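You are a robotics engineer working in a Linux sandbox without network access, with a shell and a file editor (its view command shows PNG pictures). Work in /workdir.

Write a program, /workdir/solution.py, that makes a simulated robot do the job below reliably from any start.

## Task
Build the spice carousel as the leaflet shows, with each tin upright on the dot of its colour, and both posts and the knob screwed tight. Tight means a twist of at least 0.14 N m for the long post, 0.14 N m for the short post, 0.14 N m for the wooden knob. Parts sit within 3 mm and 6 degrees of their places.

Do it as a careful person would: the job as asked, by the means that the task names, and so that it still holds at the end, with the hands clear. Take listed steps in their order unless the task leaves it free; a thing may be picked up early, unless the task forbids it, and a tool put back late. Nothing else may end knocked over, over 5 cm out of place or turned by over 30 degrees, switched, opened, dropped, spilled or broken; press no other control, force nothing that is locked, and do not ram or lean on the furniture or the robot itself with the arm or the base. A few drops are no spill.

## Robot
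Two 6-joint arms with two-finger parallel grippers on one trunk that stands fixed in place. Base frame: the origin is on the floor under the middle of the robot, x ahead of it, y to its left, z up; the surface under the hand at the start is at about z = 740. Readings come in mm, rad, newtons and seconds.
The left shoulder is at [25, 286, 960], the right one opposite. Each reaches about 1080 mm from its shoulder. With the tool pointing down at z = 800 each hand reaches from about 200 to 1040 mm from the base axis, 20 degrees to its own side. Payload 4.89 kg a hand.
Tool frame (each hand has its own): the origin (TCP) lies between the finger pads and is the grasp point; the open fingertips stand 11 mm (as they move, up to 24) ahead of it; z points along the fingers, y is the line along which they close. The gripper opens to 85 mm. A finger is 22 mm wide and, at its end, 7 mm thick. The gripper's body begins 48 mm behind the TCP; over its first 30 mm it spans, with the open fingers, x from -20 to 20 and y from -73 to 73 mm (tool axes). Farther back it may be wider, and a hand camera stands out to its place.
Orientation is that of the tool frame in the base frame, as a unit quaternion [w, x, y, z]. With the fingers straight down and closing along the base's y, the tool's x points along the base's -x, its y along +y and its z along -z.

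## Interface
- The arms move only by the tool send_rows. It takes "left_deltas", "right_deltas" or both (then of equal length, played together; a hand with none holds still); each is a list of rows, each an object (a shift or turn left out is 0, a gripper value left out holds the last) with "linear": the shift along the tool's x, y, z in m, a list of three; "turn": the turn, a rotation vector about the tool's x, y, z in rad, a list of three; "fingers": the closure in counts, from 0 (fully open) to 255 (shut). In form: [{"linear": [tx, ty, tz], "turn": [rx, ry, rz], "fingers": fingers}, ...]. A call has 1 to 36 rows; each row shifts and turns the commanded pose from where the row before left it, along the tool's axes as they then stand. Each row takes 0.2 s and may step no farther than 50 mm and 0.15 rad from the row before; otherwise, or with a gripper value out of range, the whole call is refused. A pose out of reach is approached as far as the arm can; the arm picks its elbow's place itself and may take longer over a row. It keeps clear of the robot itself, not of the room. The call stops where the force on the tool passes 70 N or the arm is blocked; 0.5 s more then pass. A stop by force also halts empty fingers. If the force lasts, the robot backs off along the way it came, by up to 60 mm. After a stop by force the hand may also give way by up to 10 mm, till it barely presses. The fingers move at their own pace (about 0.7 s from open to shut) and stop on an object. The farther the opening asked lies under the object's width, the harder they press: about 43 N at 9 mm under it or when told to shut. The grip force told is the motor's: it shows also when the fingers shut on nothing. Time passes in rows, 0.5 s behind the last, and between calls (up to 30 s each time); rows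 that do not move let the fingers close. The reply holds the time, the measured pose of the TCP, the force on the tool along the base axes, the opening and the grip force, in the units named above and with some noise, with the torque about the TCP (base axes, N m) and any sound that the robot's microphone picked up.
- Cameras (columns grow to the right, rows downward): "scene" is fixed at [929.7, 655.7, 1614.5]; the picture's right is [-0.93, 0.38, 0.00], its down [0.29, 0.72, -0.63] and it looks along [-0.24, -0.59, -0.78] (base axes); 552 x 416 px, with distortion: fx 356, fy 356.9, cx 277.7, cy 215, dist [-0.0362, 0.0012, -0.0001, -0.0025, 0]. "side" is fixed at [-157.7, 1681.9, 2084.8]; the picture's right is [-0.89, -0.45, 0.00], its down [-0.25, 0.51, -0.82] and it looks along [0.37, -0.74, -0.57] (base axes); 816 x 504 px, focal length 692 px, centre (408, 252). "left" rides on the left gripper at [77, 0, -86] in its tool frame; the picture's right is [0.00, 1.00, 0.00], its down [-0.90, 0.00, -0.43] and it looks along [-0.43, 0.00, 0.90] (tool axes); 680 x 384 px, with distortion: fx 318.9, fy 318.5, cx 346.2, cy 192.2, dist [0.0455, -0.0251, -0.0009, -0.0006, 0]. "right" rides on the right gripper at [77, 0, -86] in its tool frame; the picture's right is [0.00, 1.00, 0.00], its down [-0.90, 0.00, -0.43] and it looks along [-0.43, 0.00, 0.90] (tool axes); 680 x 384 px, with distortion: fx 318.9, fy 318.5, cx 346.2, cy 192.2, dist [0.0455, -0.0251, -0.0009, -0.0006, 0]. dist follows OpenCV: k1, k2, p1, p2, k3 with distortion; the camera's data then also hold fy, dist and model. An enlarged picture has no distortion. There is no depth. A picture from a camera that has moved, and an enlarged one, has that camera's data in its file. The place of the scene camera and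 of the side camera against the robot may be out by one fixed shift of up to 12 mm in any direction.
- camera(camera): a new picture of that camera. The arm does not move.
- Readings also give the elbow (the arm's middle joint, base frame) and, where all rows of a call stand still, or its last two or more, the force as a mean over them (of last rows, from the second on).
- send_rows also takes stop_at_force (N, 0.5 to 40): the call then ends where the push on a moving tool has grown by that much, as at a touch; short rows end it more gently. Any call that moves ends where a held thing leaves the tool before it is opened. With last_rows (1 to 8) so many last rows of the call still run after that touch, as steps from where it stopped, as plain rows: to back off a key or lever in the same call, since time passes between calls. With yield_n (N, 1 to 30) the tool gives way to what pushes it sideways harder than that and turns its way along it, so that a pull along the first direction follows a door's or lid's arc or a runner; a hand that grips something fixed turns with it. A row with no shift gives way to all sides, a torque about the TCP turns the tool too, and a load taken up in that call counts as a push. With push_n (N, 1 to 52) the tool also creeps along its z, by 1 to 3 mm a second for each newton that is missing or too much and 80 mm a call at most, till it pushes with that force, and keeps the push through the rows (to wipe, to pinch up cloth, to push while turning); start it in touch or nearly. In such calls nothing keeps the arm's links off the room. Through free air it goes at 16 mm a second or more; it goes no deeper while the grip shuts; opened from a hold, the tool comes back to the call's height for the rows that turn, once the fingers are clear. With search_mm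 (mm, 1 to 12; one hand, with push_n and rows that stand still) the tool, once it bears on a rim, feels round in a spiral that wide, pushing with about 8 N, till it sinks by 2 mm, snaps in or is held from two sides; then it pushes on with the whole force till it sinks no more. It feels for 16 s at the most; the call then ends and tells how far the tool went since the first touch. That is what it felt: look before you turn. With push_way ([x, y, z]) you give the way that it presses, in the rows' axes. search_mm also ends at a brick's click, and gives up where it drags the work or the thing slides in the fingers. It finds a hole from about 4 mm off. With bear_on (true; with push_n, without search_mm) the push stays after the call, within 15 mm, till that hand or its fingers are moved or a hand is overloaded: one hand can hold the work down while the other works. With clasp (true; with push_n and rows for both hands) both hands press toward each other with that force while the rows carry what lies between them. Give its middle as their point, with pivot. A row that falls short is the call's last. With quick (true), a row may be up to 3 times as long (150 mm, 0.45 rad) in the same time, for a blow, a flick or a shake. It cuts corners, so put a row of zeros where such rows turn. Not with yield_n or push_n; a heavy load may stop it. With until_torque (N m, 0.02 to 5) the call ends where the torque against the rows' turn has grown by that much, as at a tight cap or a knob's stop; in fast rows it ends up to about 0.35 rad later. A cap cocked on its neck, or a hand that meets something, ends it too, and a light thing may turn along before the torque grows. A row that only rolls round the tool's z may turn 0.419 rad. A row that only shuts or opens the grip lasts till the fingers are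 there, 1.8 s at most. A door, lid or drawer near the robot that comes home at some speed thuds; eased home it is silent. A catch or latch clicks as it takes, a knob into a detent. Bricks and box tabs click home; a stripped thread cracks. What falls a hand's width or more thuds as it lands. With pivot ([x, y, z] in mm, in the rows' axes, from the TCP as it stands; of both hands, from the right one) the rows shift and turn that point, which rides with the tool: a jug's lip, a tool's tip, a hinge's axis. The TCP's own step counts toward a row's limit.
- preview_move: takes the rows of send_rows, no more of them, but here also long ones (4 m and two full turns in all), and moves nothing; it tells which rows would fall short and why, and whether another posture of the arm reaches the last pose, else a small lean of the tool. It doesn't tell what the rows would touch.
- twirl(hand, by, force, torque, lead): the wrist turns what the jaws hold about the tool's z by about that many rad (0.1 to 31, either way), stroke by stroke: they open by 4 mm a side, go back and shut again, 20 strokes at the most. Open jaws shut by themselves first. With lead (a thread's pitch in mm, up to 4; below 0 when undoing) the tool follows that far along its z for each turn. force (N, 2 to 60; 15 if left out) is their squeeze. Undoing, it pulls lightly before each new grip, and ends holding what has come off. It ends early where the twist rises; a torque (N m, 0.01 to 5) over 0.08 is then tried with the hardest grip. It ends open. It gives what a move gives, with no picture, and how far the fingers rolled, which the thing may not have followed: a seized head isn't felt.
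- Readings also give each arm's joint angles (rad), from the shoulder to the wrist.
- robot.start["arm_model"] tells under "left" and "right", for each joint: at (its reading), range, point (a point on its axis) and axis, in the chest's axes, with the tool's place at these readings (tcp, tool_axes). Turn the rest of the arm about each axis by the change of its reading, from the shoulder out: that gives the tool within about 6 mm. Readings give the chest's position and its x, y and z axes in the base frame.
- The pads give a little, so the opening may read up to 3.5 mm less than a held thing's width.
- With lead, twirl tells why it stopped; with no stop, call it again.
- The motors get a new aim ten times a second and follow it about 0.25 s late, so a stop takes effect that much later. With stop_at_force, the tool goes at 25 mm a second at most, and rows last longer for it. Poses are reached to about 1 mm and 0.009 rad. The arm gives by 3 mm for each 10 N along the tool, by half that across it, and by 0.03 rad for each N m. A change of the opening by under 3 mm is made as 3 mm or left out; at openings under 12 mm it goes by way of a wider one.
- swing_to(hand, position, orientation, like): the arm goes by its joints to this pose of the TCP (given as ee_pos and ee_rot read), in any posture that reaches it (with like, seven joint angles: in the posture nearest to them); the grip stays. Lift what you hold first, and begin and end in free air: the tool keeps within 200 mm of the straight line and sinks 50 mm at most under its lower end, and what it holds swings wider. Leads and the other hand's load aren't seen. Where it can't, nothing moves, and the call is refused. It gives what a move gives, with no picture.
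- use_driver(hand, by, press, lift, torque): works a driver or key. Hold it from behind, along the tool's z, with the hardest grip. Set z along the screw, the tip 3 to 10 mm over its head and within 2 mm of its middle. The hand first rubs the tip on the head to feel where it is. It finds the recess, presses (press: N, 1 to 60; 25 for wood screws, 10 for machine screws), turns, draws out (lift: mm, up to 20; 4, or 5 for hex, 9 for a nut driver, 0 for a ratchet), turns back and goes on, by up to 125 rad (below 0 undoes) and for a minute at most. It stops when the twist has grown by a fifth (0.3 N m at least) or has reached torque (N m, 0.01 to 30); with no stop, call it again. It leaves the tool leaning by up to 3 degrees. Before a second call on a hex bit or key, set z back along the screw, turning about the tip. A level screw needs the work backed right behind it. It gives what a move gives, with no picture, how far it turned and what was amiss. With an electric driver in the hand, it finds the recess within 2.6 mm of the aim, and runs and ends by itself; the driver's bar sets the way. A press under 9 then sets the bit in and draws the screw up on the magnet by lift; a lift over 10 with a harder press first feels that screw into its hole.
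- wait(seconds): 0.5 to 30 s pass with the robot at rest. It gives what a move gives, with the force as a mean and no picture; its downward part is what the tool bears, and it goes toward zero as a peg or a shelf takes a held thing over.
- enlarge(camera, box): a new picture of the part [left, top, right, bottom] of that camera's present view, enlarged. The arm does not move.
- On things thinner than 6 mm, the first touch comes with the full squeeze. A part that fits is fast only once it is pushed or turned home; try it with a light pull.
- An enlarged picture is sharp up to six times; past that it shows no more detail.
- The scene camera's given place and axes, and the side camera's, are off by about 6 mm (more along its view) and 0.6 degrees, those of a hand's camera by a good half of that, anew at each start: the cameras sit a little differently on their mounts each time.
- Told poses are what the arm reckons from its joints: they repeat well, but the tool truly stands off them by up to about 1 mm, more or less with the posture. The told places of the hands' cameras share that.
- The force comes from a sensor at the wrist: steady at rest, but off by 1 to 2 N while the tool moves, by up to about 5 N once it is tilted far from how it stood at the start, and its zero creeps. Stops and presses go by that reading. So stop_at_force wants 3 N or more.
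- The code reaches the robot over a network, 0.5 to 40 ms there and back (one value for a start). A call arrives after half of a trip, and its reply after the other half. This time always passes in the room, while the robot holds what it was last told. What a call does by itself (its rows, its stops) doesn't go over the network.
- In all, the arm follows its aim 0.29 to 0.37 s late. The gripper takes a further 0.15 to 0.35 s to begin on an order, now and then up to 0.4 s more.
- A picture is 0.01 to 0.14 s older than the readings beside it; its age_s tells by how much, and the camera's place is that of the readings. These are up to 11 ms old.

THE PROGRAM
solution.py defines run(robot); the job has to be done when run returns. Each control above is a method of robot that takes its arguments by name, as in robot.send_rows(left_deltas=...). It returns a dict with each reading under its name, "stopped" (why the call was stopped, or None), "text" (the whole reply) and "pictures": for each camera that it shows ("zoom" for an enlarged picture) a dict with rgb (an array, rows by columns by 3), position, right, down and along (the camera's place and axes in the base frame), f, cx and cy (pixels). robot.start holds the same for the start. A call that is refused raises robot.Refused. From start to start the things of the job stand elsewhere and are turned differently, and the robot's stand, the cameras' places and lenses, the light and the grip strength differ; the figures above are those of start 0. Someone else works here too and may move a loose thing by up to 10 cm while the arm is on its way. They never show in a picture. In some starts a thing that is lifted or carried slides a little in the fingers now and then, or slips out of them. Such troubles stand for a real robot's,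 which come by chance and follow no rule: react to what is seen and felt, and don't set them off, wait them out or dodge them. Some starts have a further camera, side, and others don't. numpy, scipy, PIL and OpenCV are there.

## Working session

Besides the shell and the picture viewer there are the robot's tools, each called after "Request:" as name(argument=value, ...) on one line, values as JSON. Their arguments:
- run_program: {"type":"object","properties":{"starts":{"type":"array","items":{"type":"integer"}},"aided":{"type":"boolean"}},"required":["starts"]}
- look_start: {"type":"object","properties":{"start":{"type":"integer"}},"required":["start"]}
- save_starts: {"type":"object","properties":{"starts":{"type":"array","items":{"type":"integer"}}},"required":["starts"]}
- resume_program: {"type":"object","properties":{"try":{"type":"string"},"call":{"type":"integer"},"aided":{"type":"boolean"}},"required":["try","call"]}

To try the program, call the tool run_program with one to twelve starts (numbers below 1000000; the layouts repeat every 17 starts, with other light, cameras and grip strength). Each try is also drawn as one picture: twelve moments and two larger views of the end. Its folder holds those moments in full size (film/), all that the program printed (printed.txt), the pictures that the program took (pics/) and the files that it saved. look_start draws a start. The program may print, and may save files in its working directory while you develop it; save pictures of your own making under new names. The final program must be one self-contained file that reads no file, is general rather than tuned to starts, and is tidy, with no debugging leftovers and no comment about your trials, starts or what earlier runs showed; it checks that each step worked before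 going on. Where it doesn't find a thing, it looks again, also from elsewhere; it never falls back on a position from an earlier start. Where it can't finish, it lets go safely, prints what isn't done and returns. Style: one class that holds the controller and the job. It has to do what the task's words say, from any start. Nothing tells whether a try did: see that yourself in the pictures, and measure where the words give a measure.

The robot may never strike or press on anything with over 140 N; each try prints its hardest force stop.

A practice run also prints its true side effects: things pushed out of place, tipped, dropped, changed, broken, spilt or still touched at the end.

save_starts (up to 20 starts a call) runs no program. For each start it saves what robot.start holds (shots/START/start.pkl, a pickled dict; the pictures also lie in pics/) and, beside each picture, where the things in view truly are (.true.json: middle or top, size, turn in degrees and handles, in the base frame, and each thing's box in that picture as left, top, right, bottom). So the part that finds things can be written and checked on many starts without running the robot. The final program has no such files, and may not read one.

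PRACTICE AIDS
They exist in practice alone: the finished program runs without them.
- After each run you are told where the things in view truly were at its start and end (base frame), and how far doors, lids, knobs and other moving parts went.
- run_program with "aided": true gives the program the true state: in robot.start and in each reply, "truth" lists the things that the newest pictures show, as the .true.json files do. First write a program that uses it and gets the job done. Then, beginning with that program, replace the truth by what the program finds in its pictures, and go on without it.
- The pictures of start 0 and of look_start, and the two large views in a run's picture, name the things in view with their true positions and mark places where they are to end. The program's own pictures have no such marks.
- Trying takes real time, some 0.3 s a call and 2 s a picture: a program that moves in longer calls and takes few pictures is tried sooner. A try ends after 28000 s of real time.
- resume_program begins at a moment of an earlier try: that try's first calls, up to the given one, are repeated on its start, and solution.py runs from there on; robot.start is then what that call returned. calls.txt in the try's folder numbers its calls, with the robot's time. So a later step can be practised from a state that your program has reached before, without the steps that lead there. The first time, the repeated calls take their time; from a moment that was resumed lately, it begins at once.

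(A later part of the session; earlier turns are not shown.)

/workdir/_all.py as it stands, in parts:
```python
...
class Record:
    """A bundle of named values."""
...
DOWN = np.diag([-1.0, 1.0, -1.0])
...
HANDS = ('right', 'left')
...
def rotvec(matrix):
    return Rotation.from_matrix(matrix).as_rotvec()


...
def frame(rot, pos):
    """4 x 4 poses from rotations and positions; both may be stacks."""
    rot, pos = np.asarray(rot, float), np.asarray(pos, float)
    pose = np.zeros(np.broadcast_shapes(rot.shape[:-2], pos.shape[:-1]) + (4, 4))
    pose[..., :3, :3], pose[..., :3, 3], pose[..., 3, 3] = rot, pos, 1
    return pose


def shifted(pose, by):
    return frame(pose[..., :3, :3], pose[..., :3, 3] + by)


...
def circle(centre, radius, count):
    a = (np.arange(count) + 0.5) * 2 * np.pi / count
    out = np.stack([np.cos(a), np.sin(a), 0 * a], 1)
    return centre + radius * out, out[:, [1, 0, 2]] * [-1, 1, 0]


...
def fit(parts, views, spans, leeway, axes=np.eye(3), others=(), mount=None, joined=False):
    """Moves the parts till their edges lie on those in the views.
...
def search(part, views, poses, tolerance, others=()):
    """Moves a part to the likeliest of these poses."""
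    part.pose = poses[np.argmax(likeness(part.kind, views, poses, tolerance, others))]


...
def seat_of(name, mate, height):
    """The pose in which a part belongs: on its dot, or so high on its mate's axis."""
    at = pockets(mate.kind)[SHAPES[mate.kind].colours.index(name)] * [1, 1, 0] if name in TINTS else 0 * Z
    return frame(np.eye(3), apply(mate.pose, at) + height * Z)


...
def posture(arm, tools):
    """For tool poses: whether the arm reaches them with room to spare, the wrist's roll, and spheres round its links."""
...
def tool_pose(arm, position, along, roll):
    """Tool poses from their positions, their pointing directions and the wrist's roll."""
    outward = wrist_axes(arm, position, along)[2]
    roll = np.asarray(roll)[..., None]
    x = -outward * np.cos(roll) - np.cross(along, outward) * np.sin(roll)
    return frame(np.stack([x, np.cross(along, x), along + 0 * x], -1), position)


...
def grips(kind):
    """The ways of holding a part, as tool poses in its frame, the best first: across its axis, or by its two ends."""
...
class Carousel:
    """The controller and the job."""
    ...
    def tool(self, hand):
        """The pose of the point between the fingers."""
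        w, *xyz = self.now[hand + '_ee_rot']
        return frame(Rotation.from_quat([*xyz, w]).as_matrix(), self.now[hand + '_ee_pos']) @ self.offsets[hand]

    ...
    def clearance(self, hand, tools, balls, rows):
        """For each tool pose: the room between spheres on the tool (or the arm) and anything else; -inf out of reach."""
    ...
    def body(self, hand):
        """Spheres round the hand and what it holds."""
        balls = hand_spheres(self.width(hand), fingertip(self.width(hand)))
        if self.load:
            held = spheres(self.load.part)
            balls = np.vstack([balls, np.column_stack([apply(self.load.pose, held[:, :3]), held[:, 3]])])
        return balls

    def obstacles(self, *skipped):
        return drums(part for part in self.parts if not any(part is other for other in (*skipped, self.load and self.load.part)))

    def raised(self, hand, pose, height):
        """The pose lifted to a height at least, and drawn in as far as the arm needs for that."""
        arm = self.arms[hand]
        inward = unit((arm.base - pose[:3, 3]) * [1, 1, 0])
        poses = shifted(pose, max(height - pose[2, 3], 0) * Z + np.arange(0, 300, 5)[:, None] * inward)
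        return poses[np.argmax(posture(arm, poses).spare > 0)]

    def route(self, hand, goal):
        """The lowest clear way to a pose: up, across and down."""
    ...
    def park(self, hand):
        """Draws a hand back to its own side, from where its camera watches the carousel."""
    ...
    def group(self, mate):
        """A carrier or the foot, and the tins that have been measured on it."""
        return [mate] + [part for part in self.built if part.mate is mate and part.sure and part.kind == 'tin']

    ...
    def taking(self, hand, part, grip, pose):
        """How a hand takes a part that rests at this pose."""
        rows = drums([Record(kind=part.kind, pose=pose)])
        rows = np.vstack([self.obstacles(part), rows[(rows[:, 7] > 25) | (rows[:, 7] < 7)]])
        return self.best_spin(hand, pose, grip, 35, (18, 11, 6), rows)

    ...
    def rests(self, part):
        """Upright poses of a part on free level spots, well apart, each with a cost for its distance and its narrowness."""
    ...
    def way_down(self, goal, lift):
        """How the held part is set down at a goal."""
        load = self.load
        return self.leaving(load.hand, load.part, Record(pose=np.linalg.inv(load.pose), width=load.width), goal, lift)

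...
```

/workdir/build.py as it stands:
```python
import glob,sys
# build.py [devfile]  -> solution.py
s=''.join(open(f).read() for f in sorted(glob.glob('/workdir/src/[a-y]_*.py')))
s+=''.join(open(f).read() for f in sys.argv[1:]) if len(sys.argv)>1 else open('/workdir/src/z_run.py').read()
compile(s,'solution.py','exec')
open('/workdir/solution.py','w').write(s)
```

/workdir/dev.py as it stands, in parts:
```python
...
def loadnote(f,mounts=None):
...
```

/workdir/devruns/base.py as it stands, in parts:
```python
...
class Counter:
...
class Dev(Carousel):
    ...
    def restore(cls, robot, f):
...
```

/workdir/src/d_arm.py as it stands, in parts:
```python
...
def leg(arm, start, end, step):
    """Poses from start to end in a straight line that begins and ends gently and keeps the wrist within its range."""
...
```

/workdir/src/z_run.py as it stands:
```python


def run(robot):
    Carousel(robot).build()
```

View /workdir/m1.png

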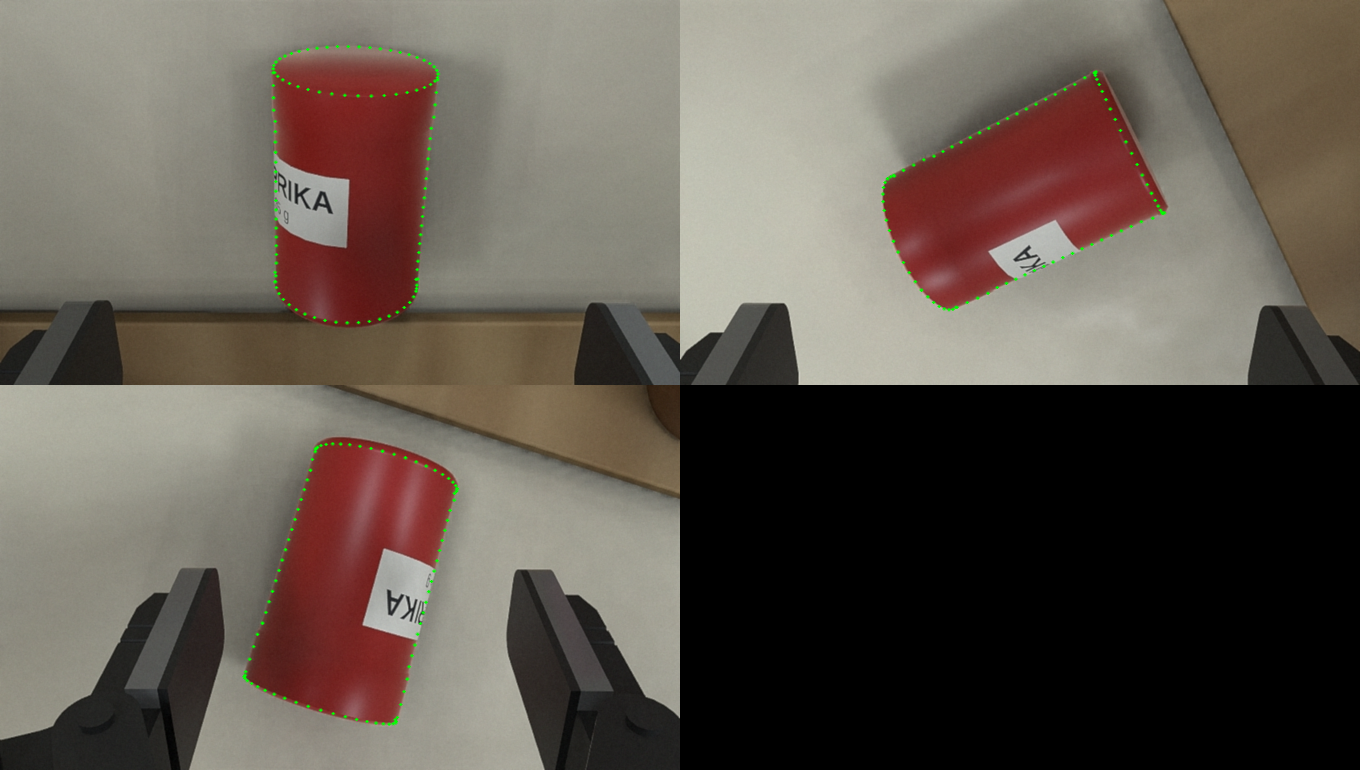

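```bash
cd /workdir && cat > devruns/p1.py <<'E'


import pickle
def run(robot):
    c = Carousel(robot); out = []; rng = np.random.default_rng(1)
    for hand in ('left',):
        arm = c.arms[hand]; print(vars(arm))
    c.park('right')
    n = 0
    while n < 420:
        hand = 'left'; arm = c.arms[hand]
        pos = np.array([rng.uniform(200, 620), rng.uniform(-420, 700), rng.uniform(765, 1000)])
        zen, az = rng.uniform(0, 1.35), rng.uniform(-np.pi, np.pi) if rng.random() < .4 else rng.uniform(-1.2, 1.2)
        along = np.array([np.sin(zen) * np.cos(az), np.sin(zen) * np.sin(az), -np.cos(zen)])
        goal = tool_pose(arm, pos, along, rng.uniform(-2.7, 2.7))
        if not posture(arm, goal).reached: continue
        poses = leg(arm, c.tool(hand), goal, 40)
        if not posture(arm, poses).reached.all(): continue
        poses = poses[np.unique(np.linspace(0, len(poses) - 1, 12).astype(int))]
        told = np.concatenate([[c.tool(hand)], poses]); steps = np.linalg.inv(told[:-1]) @ told[1:]
        rows = [{'linear': (s[:3, 3] / 1000).tolist(), 'turn': rotvec(s[:3, :3]).tolist()} for s in steps]
        try: r = robot.preview_move(left_deltas=rows)
        except robot.Refused as e: print(e); continue
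        n += 1
        out.append((poses, {k: v for k, v in r.items() if k != 'pictures'}))
    pickle.dump((out, {h: vars(a) for h, a in c.arms.items()}), open('probe.pkl', 'wb'))
E
python build.py devruns/p1.py
```

```text
(no output)
```

Request:
run_program(starts=[8])

```text
start 8: the program ran to its end; ended at 6 s after 421 calls; force stops 0; side effects: none; picture: runs/023_start8/film.png
truly, at the start (base frame, mm): carousel foot middle [570.0, 9.0, 775.0], turned -137.0 degrees; bearing ring middle [674.0, 214.0, 755.0], turned -22.0 degrees; red spice tin middle [414.0, -253.0, 762.0], turned 89.0 degrees; yellow spice tin middle [508.0, -169.0, 784.0], turned -90.0 degrees; green spice tin middle [656.0, -169.0, 784.0], turned -90.0 degrees; blue spice tin middle [310.0, -254.0, 775.0], turned 95.0 degrees; orange spice tin middle [763.0, -251.0, 784.0], turned -94.0 degrees; purple spice tin middle [692.0, -235.0, 784.0], turned 178.0 degrees; white spice tin middle [582.0, -391.0, 784.0], turned -90.0 degrees; large carrier middle [686.0, 378.0, 762.0], turned -90.0 degrees; bearing ring middle [382.0, 219.0, 746.0], turned -42.0 degrees; pink spice tin middle [582.0, -317.0, 784.0], turned -90.0 degrees; teal spice tin middle [586.0, -146.0, 784.0], turned -91.0 degrees; brown spice tin middle [513.0, -361.0, 784.0], turned -18.0 degrees; grey spice tin middle [582.0, -243.0, 784.0], turned -90.0 degrees; beige spice tin middle [666.0, -417.0, 784.0], turned 148.0 degrees
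truly, at the end (base frame, mm): carousel foot middle [570.0, 9.0, 775.0], turned -137.0 degrees; bearing ring middle [674.0, 214.0, 755.0], turned -22.0 degrees; red spice tin middle [414.0, -253.0, 762.0], turned 89.0 degrees; yellow spice tin middle [508.0, -169.0, 784.0], turned -90.0 degrees; green spice tin middle [656.0, -169.0, 784.0], turned -90.0 degrees; blue spice tin middle [310.0, -254.0, 775.0], turned 95.0 degrees; orange spice tin middle [763.0, -251.0, 784.0], turned -94.0 degrees; purple spice tin middle [692.0, -235.0, 784.0], turned 178.0 degrees; white spice tin middle [582.0, -391.0, 784.0], turned -90.0 degrees; large carrier middle [686.0, 378.0, 762.0], turned -90.0 degrees; bearing ring middle [382.0, 219.0, 746.0], turned -42.0 degrees; pink spice tin middle [582.0, -317.0, 784.0], turned -90.0 degrees; teal spice tin middle [586.0, -146.0, 784.0], turned -91.0 degrees; brown spice tin middle [513.0, -361.0, 784.0], turned -18.0 degrees; grey spice tin middle [582.0, -243.0, 784.0], turned -90.0 degrees; beige spice tin middle [666.0, -417.0, 784.0], turned 148.0 degrees
{'base': array([ 60.1, 419.9, 960.1]), 'hand': np.float64(242.09061), 'side': np.float64(-134.0412448202977), 'upper': np.float64(424.96319137331983), 'fore': np.float64(391.9986794547709), 'knuckle': np.float64(99.97551790738582)}
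```

View /workdir/start0/pics/000_side.png

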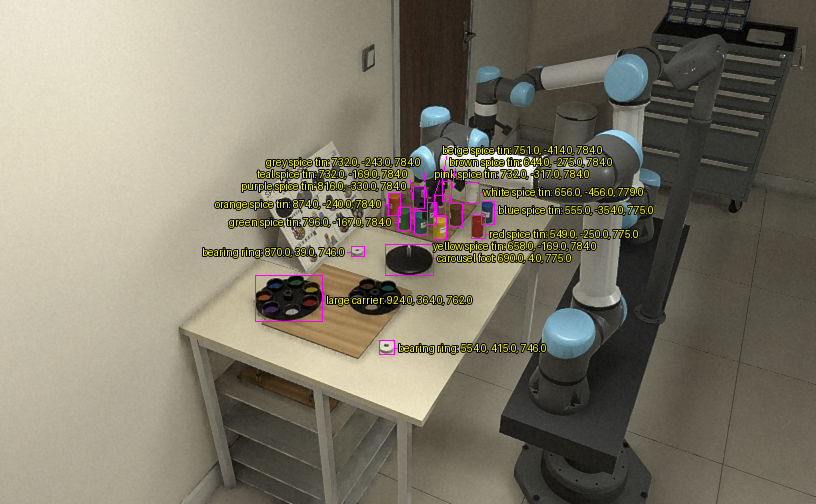

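```bash
cd /workdir && export OMP_NUM_THREADS=1 OPENBLAS_NUM_THREADS=1; python - <<'E'
from dev import *
import re,collections
out,arms=pickle.load(open('runs/023_start8/probe.pkl','rb'))
print({k:str(v)[:300] for k,v in out[0][1].items()})
c=collections.Counter(re.sub(r'[-\d.]+','#',r['text'])[:330] for p,r in out)
for k,v in c.most_common(8): print(v,k)
E
```

```text
{'stopped': 'None', 'text': 'every row is in reach', 'every row is in reach': ''}
376 every row is in reach
12 left hand would fall short: row #, # (row #: the arm would meet the other arm; short by # mm and # rad; no clear posture reaches the last pose from here; it does with the tool turned by [#, #, #] rad about the base axes)
9 left hand would fall short: row # (row #: the arm would meet the robot's body; short by # mm and # rad; no clear posture reaches the last pose from here; it does with the tool turned by [#, #, #] rad about the base axes)
7 left hand would fall short: row # (row #: the arm would meet the other arm; short by # mm and # rad; no clear posture reaches the last pose from here; it does with the tool turned by [#, #, #] rad about the base axes)
3 left hand would fall short: row #, # (row #: the arm would meet the other arm; short by # mm and # rad; no clear posture reaches the last pose from here)
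3 left hand would fall short: row #, #, # (row #: the arm would meet the other arm; short by # mm and # rad; no clear posture reaches the last pose from here)
3 left hand would fall short: row #, #, #, # (row #: the arm would meet the other arm; short by # mm and # rad; no clear posture reaches the last pose from here)
2 left hand would fall short: row #, # (row #: the arm would meet the robot's body; short by # mm and # rad; no clear posture reaches the last pose from here; it does with the tool turned by [#, #, #] rad about the base axes)
```

```bash
cd /workdir && export OMP_NUM_THREADS=1 OPENBLAS_NUM_THREADS=1; cat > t25.py <<'E'
from dev import *
import re,collections
out,arms=pickle.load(open('runs/023_start8/probe.pkl','rb')); arm=Record(**arms['left'])
P_,Y_=[],[]
for poses,r in out:
    t=r['text']; first=99; why='ok'
    if 'fall short' in t:
        first=int(re.search(r'row (\d+)',t).group(1))-1; why='other' if 'other arm' in t else 'body' if 'body' in t else 'misc'
    for i,p in enumerate(poses[:first+1]): P_.append(p); Y_.append(why if i==first else 'ok')
P_=np.array(P_); Y_=np.array(Y_); L=posture(arm,P_).links
print([ (k,v) for k,v in out[[ 'short' in r['text'] for p,r in out].index(True)][1].items()])
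im=np.full((900,1500,3),255,np.uint8)
for k,(a,b) in enumerate(((1,0),(2,0))):
  for j in range(3):
    for l,y in sorted(zip(L,Y_),key=lambda t:t[1]!='ok'):
        p=l[j]; u=(int(j*500+(p[0]+150)*.5),int(k*600+((700-p[1])*.5 if k==0 else (1300-p[2])*.5)))
        cv2.circle(im,u,1 if y=='ok' else 3,{'ok':(160,160,160),'other':(255,0,0),'body':(0,0,255),'misc':(0,160,0)}[y],-1)
    for x in range(-100,800,100): cv2.putText(im,str(x),(int(j*500+(x+150)*.5),595),0,.3,(0,0,0))
    for y in range(-400,700,100): cv2.putText(im,str(y),(j*500,int((700-y)*.5)),0,.3,(0,0,0))
    for z in range(800,1300,100): cv2.putText(im,str(z),(j*500,int(600+(1300-z)*.5)),0,.3,(0,0,0))
cv2.imwrite('m1.png',im)
for l,y,p in zip(L,Y_,P_):
    if y in('body','misc'): print(y,p[:3,3].round(),l[:3].round().tolist())
E
python t25.py
```

```text
[('stopped', None), ('text', 'left hand would fall short: row 11, 12 (row 11: the arm would meet the other arm; short by 11.0 mm and 0.087 rad; no clear posture reaches the last pose from here; it does with the tool turned by [-0.244, -0.035, -0.105] rad about the base axes)'), ('left hand would fall short', 'row 11, 12 (row 11: the arm would meet the other arm; short by 11.0 mm and 0.087 rad; no clear posture reaches the last pose from here; it does with the tool turned by [-0.244, -0.035, -0.105] rad about the base axes)')]
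misc [523. 169. 800.] [[317.0, 279.0, 864.0], [288.0, 280.0, 769.0], [291.0, 414.0, 769.0]]
body [434. 222. 796.] [[238.0, 259.0, 933.0], [181.0, 267.0, 851.0], [200.0, 400.0, 851.0]]
misc [371. 123. 876.] [[173.0, 226.0, 969.0], [137.0, 241.0, 876.0], [190.0, 364.0, 876.0]]
body [ 251. -315.  805.] [[119.0, -151.0, 924.0], [102.0, -103.0, 838.0], [228.0, -58.0, 838.0]]
body [515. 370. 809.] [[315.0, 455.0, 915.0], [259.0, 409.0, 846.0], [174.0, 513.0, 846.0]]
body [246.  79. 791.] [[87.0, 47.0, 971.0], [46.0, 136.0, 949.0], [167.0, 193.0, 949.0]]
body [380. -63. 801.] [[168.0, 1.0, 897.0], [141.0, 43.0, 810.0], [254.0, 115.0, 810.0]]
body [ 277. -132.  806.] [[106.0, 15.0, 895.0], [89.0, 50.0, 804.0], [210.0, 109.0, 804.0]]
body [250. 209. 908.] [[33.0, 149.0, 998.0], [-5.0, 235.0, 964.0], [118.0, 289.0, 964.0]]
body [345. 333. 814.] [[236.0, 225.0, 1001.0], [147.0, 253.0, 965.0], [186.0, 380.0, 965.0]]
body [ 415. -163.  820.] [[191.0, -185.0, 910.0], [159.0, -115.0, 846.0], [281.0, -59.0, 846.0]]
misc [415. 651. 873.] [[289.0, 457.0, 944.0], [268.0, 436.0, 849.0], [174.0, 532.0, 849.0]]
body [252.   7. 829.] [[95.0, -169.0, 884.0], [83.0, -130.0, 975.0], [212.0, -92.0, 975.0]]
body [422. -64. 819.] [[190.0, -67.0, 888.0], [164.0, -23.0, 802.0], [279.0, 45.0, 802.0]]
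body [ 298. -146.  777.] [[224.0, 38.0, 915.0], [184.0, 82.0, 834.0], [283.0, 172.0, 834.0]]
```

View /workdir/m1.png

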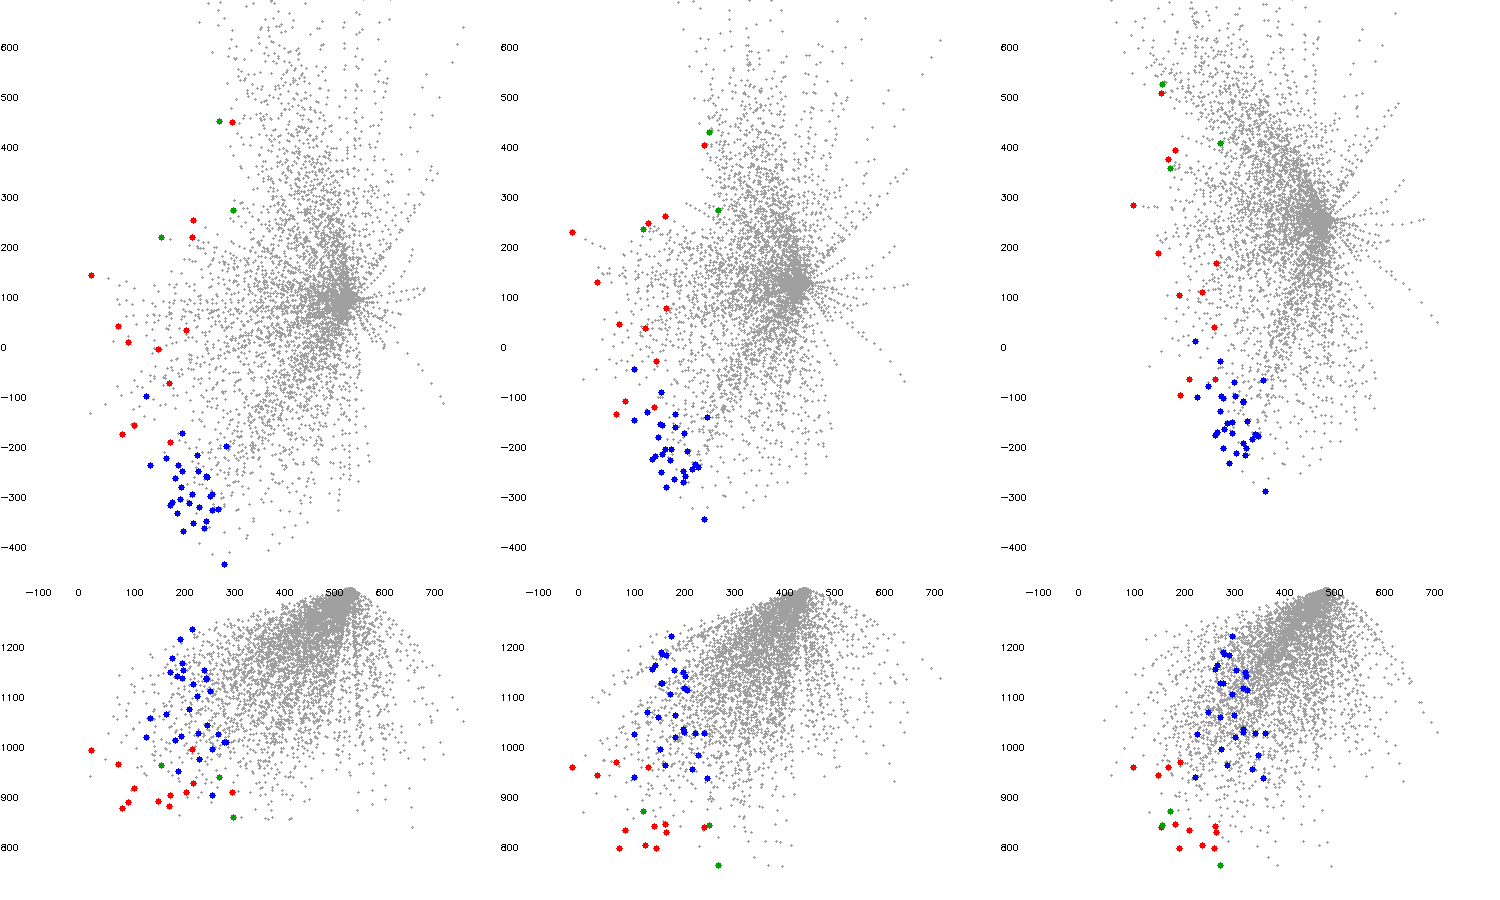

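```bash
cd /workdir && export OMP_NUM_THREADS=1 OPENBLAS_NUM_THREADS=1; tail -16 runs/022_start132/log.txt | head -9 | cut -c1-170; ls runs/022_start132 | grep -E "^n" | tail -3; awk -F'[][ ]' '$2>=868 && $2<=925' runs/022_start124/log.txt | cut -c1-170;  ls runs/022_start124 | grep -E "^n" | tail -22 | tr '\n' ' '
```

```text
[317 844s]  mate large carrier [-0.41  0.12  0.5 ] yaw 0.0 score 0.67 at [615.39 141.22 771.91]
[322 855s]  insert [ 0.09  0.26 -2.31] F [0.0, 0.7, 1.4] T [-0.1, 0.02, 0.0] w 43.5 stopped in row 23 (right hand): the force on the tool changed by as much as was asked;
[329 873s]  mate large carrier [ 0.3   0.08 -0.79] yaw -0.3 score 0.65 at [615.69 141.3  771.11]
[329 873s]  verify orange moved [-2.  -0.5  0.6] 1.9deg off seat [ 1.29  0.59 -1.11] tilt 1.9 score 0.70
[329 873s] saved 6
[329 873s] plan blue right (0, 55, 13) direct cost 2.6 open 62 room 34.2
[335 885s]  inspect blue [ 0.  -0.   0.3] 0.6deg score 0.71 at [ 488.31 -171.77  783.12] az 1.000
[335 885s] plan blue right (0, 55, 13) direct cost 2.6 open 62 room 34.4
[336 890s] trouble {'why': 'the right hand has no clear way'}
n099_mate.pkl
n100_verify.pkl
n102_inspect.pkl
[870 2158s]  insert [ 0.06 -0.31 -1.86] F [0.1, -0.6, 1.5] T [0.08, 0.01, 0.04] w 44.1 stopped in row 22 (right hand): the force on the tool changed by as much as was ask
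[877 2175s]  mate small carrier [ 0.49  0.2  -0.57] yaw -0.7 score 0.62 at [758.01  41.56 891.23]
[877 2175s]  verify teal moved [-0.6 -0.2  0.2] 0.6deg off seat [ 0.31  0.27 -0.42] tilt 0.6 score 0.73
[877 2175s] saved 17
[877 2175s] plan pink right (-15, 55, 13) direct cost 8.1 open 62 room 21.8
[883 2189s]  inspect pink [ 0.1 -0.8 -1.3] 1.4deg score 0.56 at [ 899.34 -446.01  761.24] az 0.017
[883 2189s] lid {'name': 'pink', 'side': np.float64(1.0)}
[883 2189s] plan pink right (-15, 55, 13) direct cost 8.8 open 62 room 9.9
[886 2202s]  hover 0.77 [-0.4 -0.4  0.2] 0.0deg
[891 2212s]  closed w 44.1 grip 35 F [-0.4, 0.7, 2.7]
[892 2215s] trouble {'why': 'the right hand has no clear way'}
[894 2220s]  load [-1.7  0.1  0.2] 2.7deg s0.09 | [-16.   -0.1   0.3] 0.7deg s0.73 |
[894 2220s] trouble {'why': 'the right hand has no clear way'}
[896 2224s]  load [-0.  -0.  -0.1] 0.2deg s0.73 | [-0.  -0.  -0.1] 0.2deg s0.73 |
[896 2224s] trouble {'why': 'the right hand has no clear way'}
[898 2229s]  load [-0.   0.2 -0.5] 0.1deg s0.71 | [-0.   0.2 -0.5] 0.1deg s0.71 |
[898 2229s] trouble {'why': 'the right hand has no clear way'}
[900 2234s]  load [ 0.3 -0.3  0.3] 0.1deg s0.70 | [ 0.3 -0.3  0.3] 0.1deg s0.70 |
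[900 2234s] trouble {'why': 'the right hand has no clear way'}
[902 2239s]  load [-0.1  0.4 -0. ] 0.0deg s0.70 | [-0.1  0.4 -0. ] 0.0deg s0.70 |
[904 2247s]  load [ 0.8 -0.1  0.5] 0.0deg s0.70 | [ 0.8 -0.1  0.5] 0.0deg s0.70 |
[906 2254s]  down [ 0.36 -0.35  0.13] F [0.3, -1.0, 0.2] T [0.16, -0.02, 0.07] w 43.5 stopped in row 13 (right hand): the force on the tool changed by as much as was aske
n245_verify.pkl n247_inspect.pkl n249_hover.pkl n251_load.pkl n252_mate.pkl n254_mate.pkl n255_verify.pkl n257_inspect.pkl n260_hover.pkl n263_load.pkl n265_load.pkl n267_load.pkl n269_load.pkl n271_load.pkl n272_load.pkl n285_mate.pkl n286_inspect.pkl n288_hover.pkl n290_load.pkl n291_mate.pkl n296_mate.pkl n297_verify.pkl 
```

```bash
cd /workdir && export OMP_NUM_THREADS=1 OPENBLAS_NUM_THREADS=1
cat >> dev.py <<'E'
def offline(state,hand=None,tool=None,width=85.):
    g=dict(G); exec(open('/workdir/devruns/base.py').read(),g)
    class R: start={}; Refused=Exception
    c=g['Dev'].restore(R,state); c.failures=[]
    c.tools={h:frame(DOWN,[400,c.arms[h].base[1]*1.3,1160]) for h in HANDS}; c.widths={h:85. for h in HANDS}
    if hand: c.tools[hand]=tool; c.widths[hand]=width
    c.tool=lambda h:c.tools[h]; c.width=lambda h:c.widths[h]; c.note=lambda *a,**k:None
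    c.reaches=lambda *a:True
    return c
E
cat > t26.py <<'E'
from dev import *
def show(c,hand,goal):
    arm,start,balls,rows=c.arms[hand],c.tool(hand),c.body(hand),c.obstacles()
    p=posture(arm,np.array([start,goal])); print('start',start[:3,3],start[:3,2],'goal',goal[:3,3],goal[:3,2],'spare',p.spare,'roll',p.roll,p.reached,c.clearance(hand,np.array([start,goal]),balls,rows))
    for height in np.arange(min(start[2,3],goal[2,3]),1260,75):
        up,over=c.raised(hand,start,height),c.raised(hand,goal,height)
        legs=[leg(arm,a,b,s) for a,b,s in ((start,up,20),(up,over,40),(over,goal,20))]
        print(round(height),[round(c.clearance(hand,l,balls,rows).min(),1) for l in legs],[(round(posture(arm,l).spare.min()),round(np.abs(posture(arm,l).roll).max(),2)) for l in legs])
n=loadnote('runs/022_start132/n102_inspect.pkl')
c=offline('runs/022_start132/state_6.pkl','right',n.near[-1].tool,62)
part=[p for p in c.parts if p.name=='blue'][0]
show(c,'right',shifted(c.taking('right',part,grips('tin')[0],part.pose).tool,35*Z))
n=loadnote('runs/022_start124/n263_load.pkl'); h=loadnote('runs/022_start124/n260_hover.pkl')
c=offline('runs/022_start124/state_17.pkl','right',h.views[0].tool,44)
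part=[p for p in c.parts if p.name=='pink'][0]
c.load=Record(part=part,hand='right',width=43.8,pose=np.linalg.inv(shifted(h.views[0].tool,-35*Z))@h.part.pose)
mate=[p for p in c.built if p.name=='small carrier'][0]
show(c,'right',shifted(c.way_down(seat_of('pink',mate,4),31).tool,31*Z))
E
python t26.py
```

```text
start [ 495.36 -172.55  873.72] [-0.01 -0.   -1.  ] goal [ 488.29 -171.72  847.02] [ 0.  0. -1.] spare [254.34 246.64] roll [-2.9  -0.06] [False  True] [ -inf 13.92]
847 [np.float64(-inf), np.float64(13.9), np.float64(13.9)] [(254, np.float64(2.9)), (247, np.float64(2.86)), (247, np.float64(0.06))]
922 [np.float64(-inf), np.float64(38.0), np.float64(13.9)] [(254, np.float64(2.9)), (247, np.float64(2.86)), (247, np.float64(0.06))]
997 [np.float64(-inf), np.float64(38.0), np.float64(13.9)] [(254, np.float64(2.9)), (247, np.float64(2.86)), (247, np.float64(0.06))]
1072 [np.float64(-inf), np.float64(38.0), np.float64(13.9)] [(254, np.float64(2.9)), (247, np.float64(2.86)), (247, np.float64(0.06))]
1147 [np.float64(-inf), np.float64(38.0), np.float64(13.9)] [(231, np.float64(2.9)), (231, np.float64(2.86)), (242, np.float64(0.06))]
1222 [np.float64(-inf), np.float64(38.0), np.float64(13.9)] [(173, np.float64(2.9)), (173, np.float64(2.86)), (184, np.float64(0.06))]
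start [ 893.75 -474.    799.07] [ 0.2   0.94 -0.27] goal [810.86  41.05 989.79] [ 0.26 -0.   -0.97] spare [52.89 47.9 ] roll [0.72 0.41] [ True  True] [38.   14.49]
799 [np.float64(38.0), np.float64(0.3), np.float64(14.5)] [(53, np.float64(0.72)), (48, np.float64(0.72)), (48, np.float64(0.41))]
874 [np.float64(38.0), np.float64(3.3), np.float64(14.5)] [(51, np.float64(0.72)), (48, np.float64(0.72)), (48, np.float64(0.41))]
949 [np.float64(38.0), np.float64(4.9), np.float64(14.5)] [(43, np.float64(0.72)), (48, np.float64(0.72)), (48, np.float64(0.41))]
1024 [np.float64(38.0), np.float64(6.4), np.float64(14.5)] [(27, np.float64(0.72)), (32, np.float64(0.72)), (38, np.float64(0.41))]
1099 [np.float64(38.0), np.float64(38.0), np.float64(14.5)] [(4, np.float64(0.72)), (7, np.float64(0.72)), (9, np.float64(0.41))]
1174 [np.float64(38.0), np.float64(38.0), np.float64(14.5)] [(3, np.float64(0.72)), (2, np.float64(0.69)), (4, np.float64(0.41))]
1249 [np.float64(38.0), np.float64(38.0), np.float64(9.2)] [(1, np.float64(0.72)), (0, np.float64(0.65)), (2, np.float64(0.41))]
```

```bash
cd /workdir && export OMP_NUM_THREADS=1 OPENBLAS_NUM_THREADS=1; sed -i '/^n=loadnote(.runs\/022_start132/,$d' t26.py; cat >> t26.py <<'E'
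np.set_printoptions(legacy='1.25')
n=loadnote('runs/022_start124/n263_load.pkl')
c=offline('runs/022_start124/state_17.pkl','right',n.tool,44.1)
part=[p for p in c.parts if p.name=='pink'][0]; part.pose=n.tries[1].pose
c.load=Record(part=part,hand='right',width=43.8,pose=np.linalg.inv(n.tool)@part.pose)
goals=[pose for _,pose in c.rests(part)[:12]]
goals=[g for g in goals if np.isfinite(c.way_down(g,30).cost)]
for g in goals[:2]:
    goal=shifted(c.way_down(g,30).tool,30*Z); show(c,'right',goal)
    try: print(len(c.route('right',goal)))
    except Trouble as t: print(t)
E
python t26.py
```

```text
start [ 893.24 -474.4   869.27] [ 0.21  0.94 -0.27] goal [ 878.08 -448.19  830.36] [ 0.27 -0.04 -0.96] spare [ 55.94 158.13] roll [ 0.73 -0.06] [False  True] [-inf  38.]
830 [-inf, 38.0, 38.0] [(56, 0.73), (60, 0.73), (158, 0.06)]
905 [-inf, 38.0, 38.0] [(53, 0.73), (56, 0.73), (147, 0.06)]
980 [-inf, 38.0, 38.0] [(41, 0.73), (45, 0.73), (126, 0.06)]
1055 [-inf, 38.0, 38.0] [(22, 0.73), (26, 0.73), (98, 0.06)]
1130 [-inf, 38.0, 38.0] [(1, 0.73), (4, 0.72), (64, 0.06)]
1205 [-inf, 38.0, 38.0] [(0, 0.73), (3, 0.68), (24, 0.06)]
the right hand has no clear way
start [ 893.24 -474.4   869.27] [ 0.21  0.94 -0.27] goal [ 938.08 -408.19  830.36] [ 0.27 -0.04 -0.96] spare [55.94 97.55] roll [0.73 0.01] [False  True] [-inf  38.]
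830 [-inf, 38.0, 38.0] [(56, 0.73), (59, 0.73), (98, 0.01)]
905 [-inf, 38.0, 38.0] [(53, 0.73), (56, 0.73), (87, 0.01)]
980 [-inf, 38.0, 38.0] [(41, 0.73), (44, 0.73), (68, 0.01)]
1055 [-inf, 38.0, 38.0] [(22, 0.73), (25, 0.73), (42, 0.01)]
1130 [-inf, 38.0, 38.0] [(1, 0.73), (4, 0.72), (11, 0.01)]
1205 [-inf, 38.0, 38.0] [(0, 0.73), (3, 0.68), (7, 0.01)]
the right hand has no clear way
```

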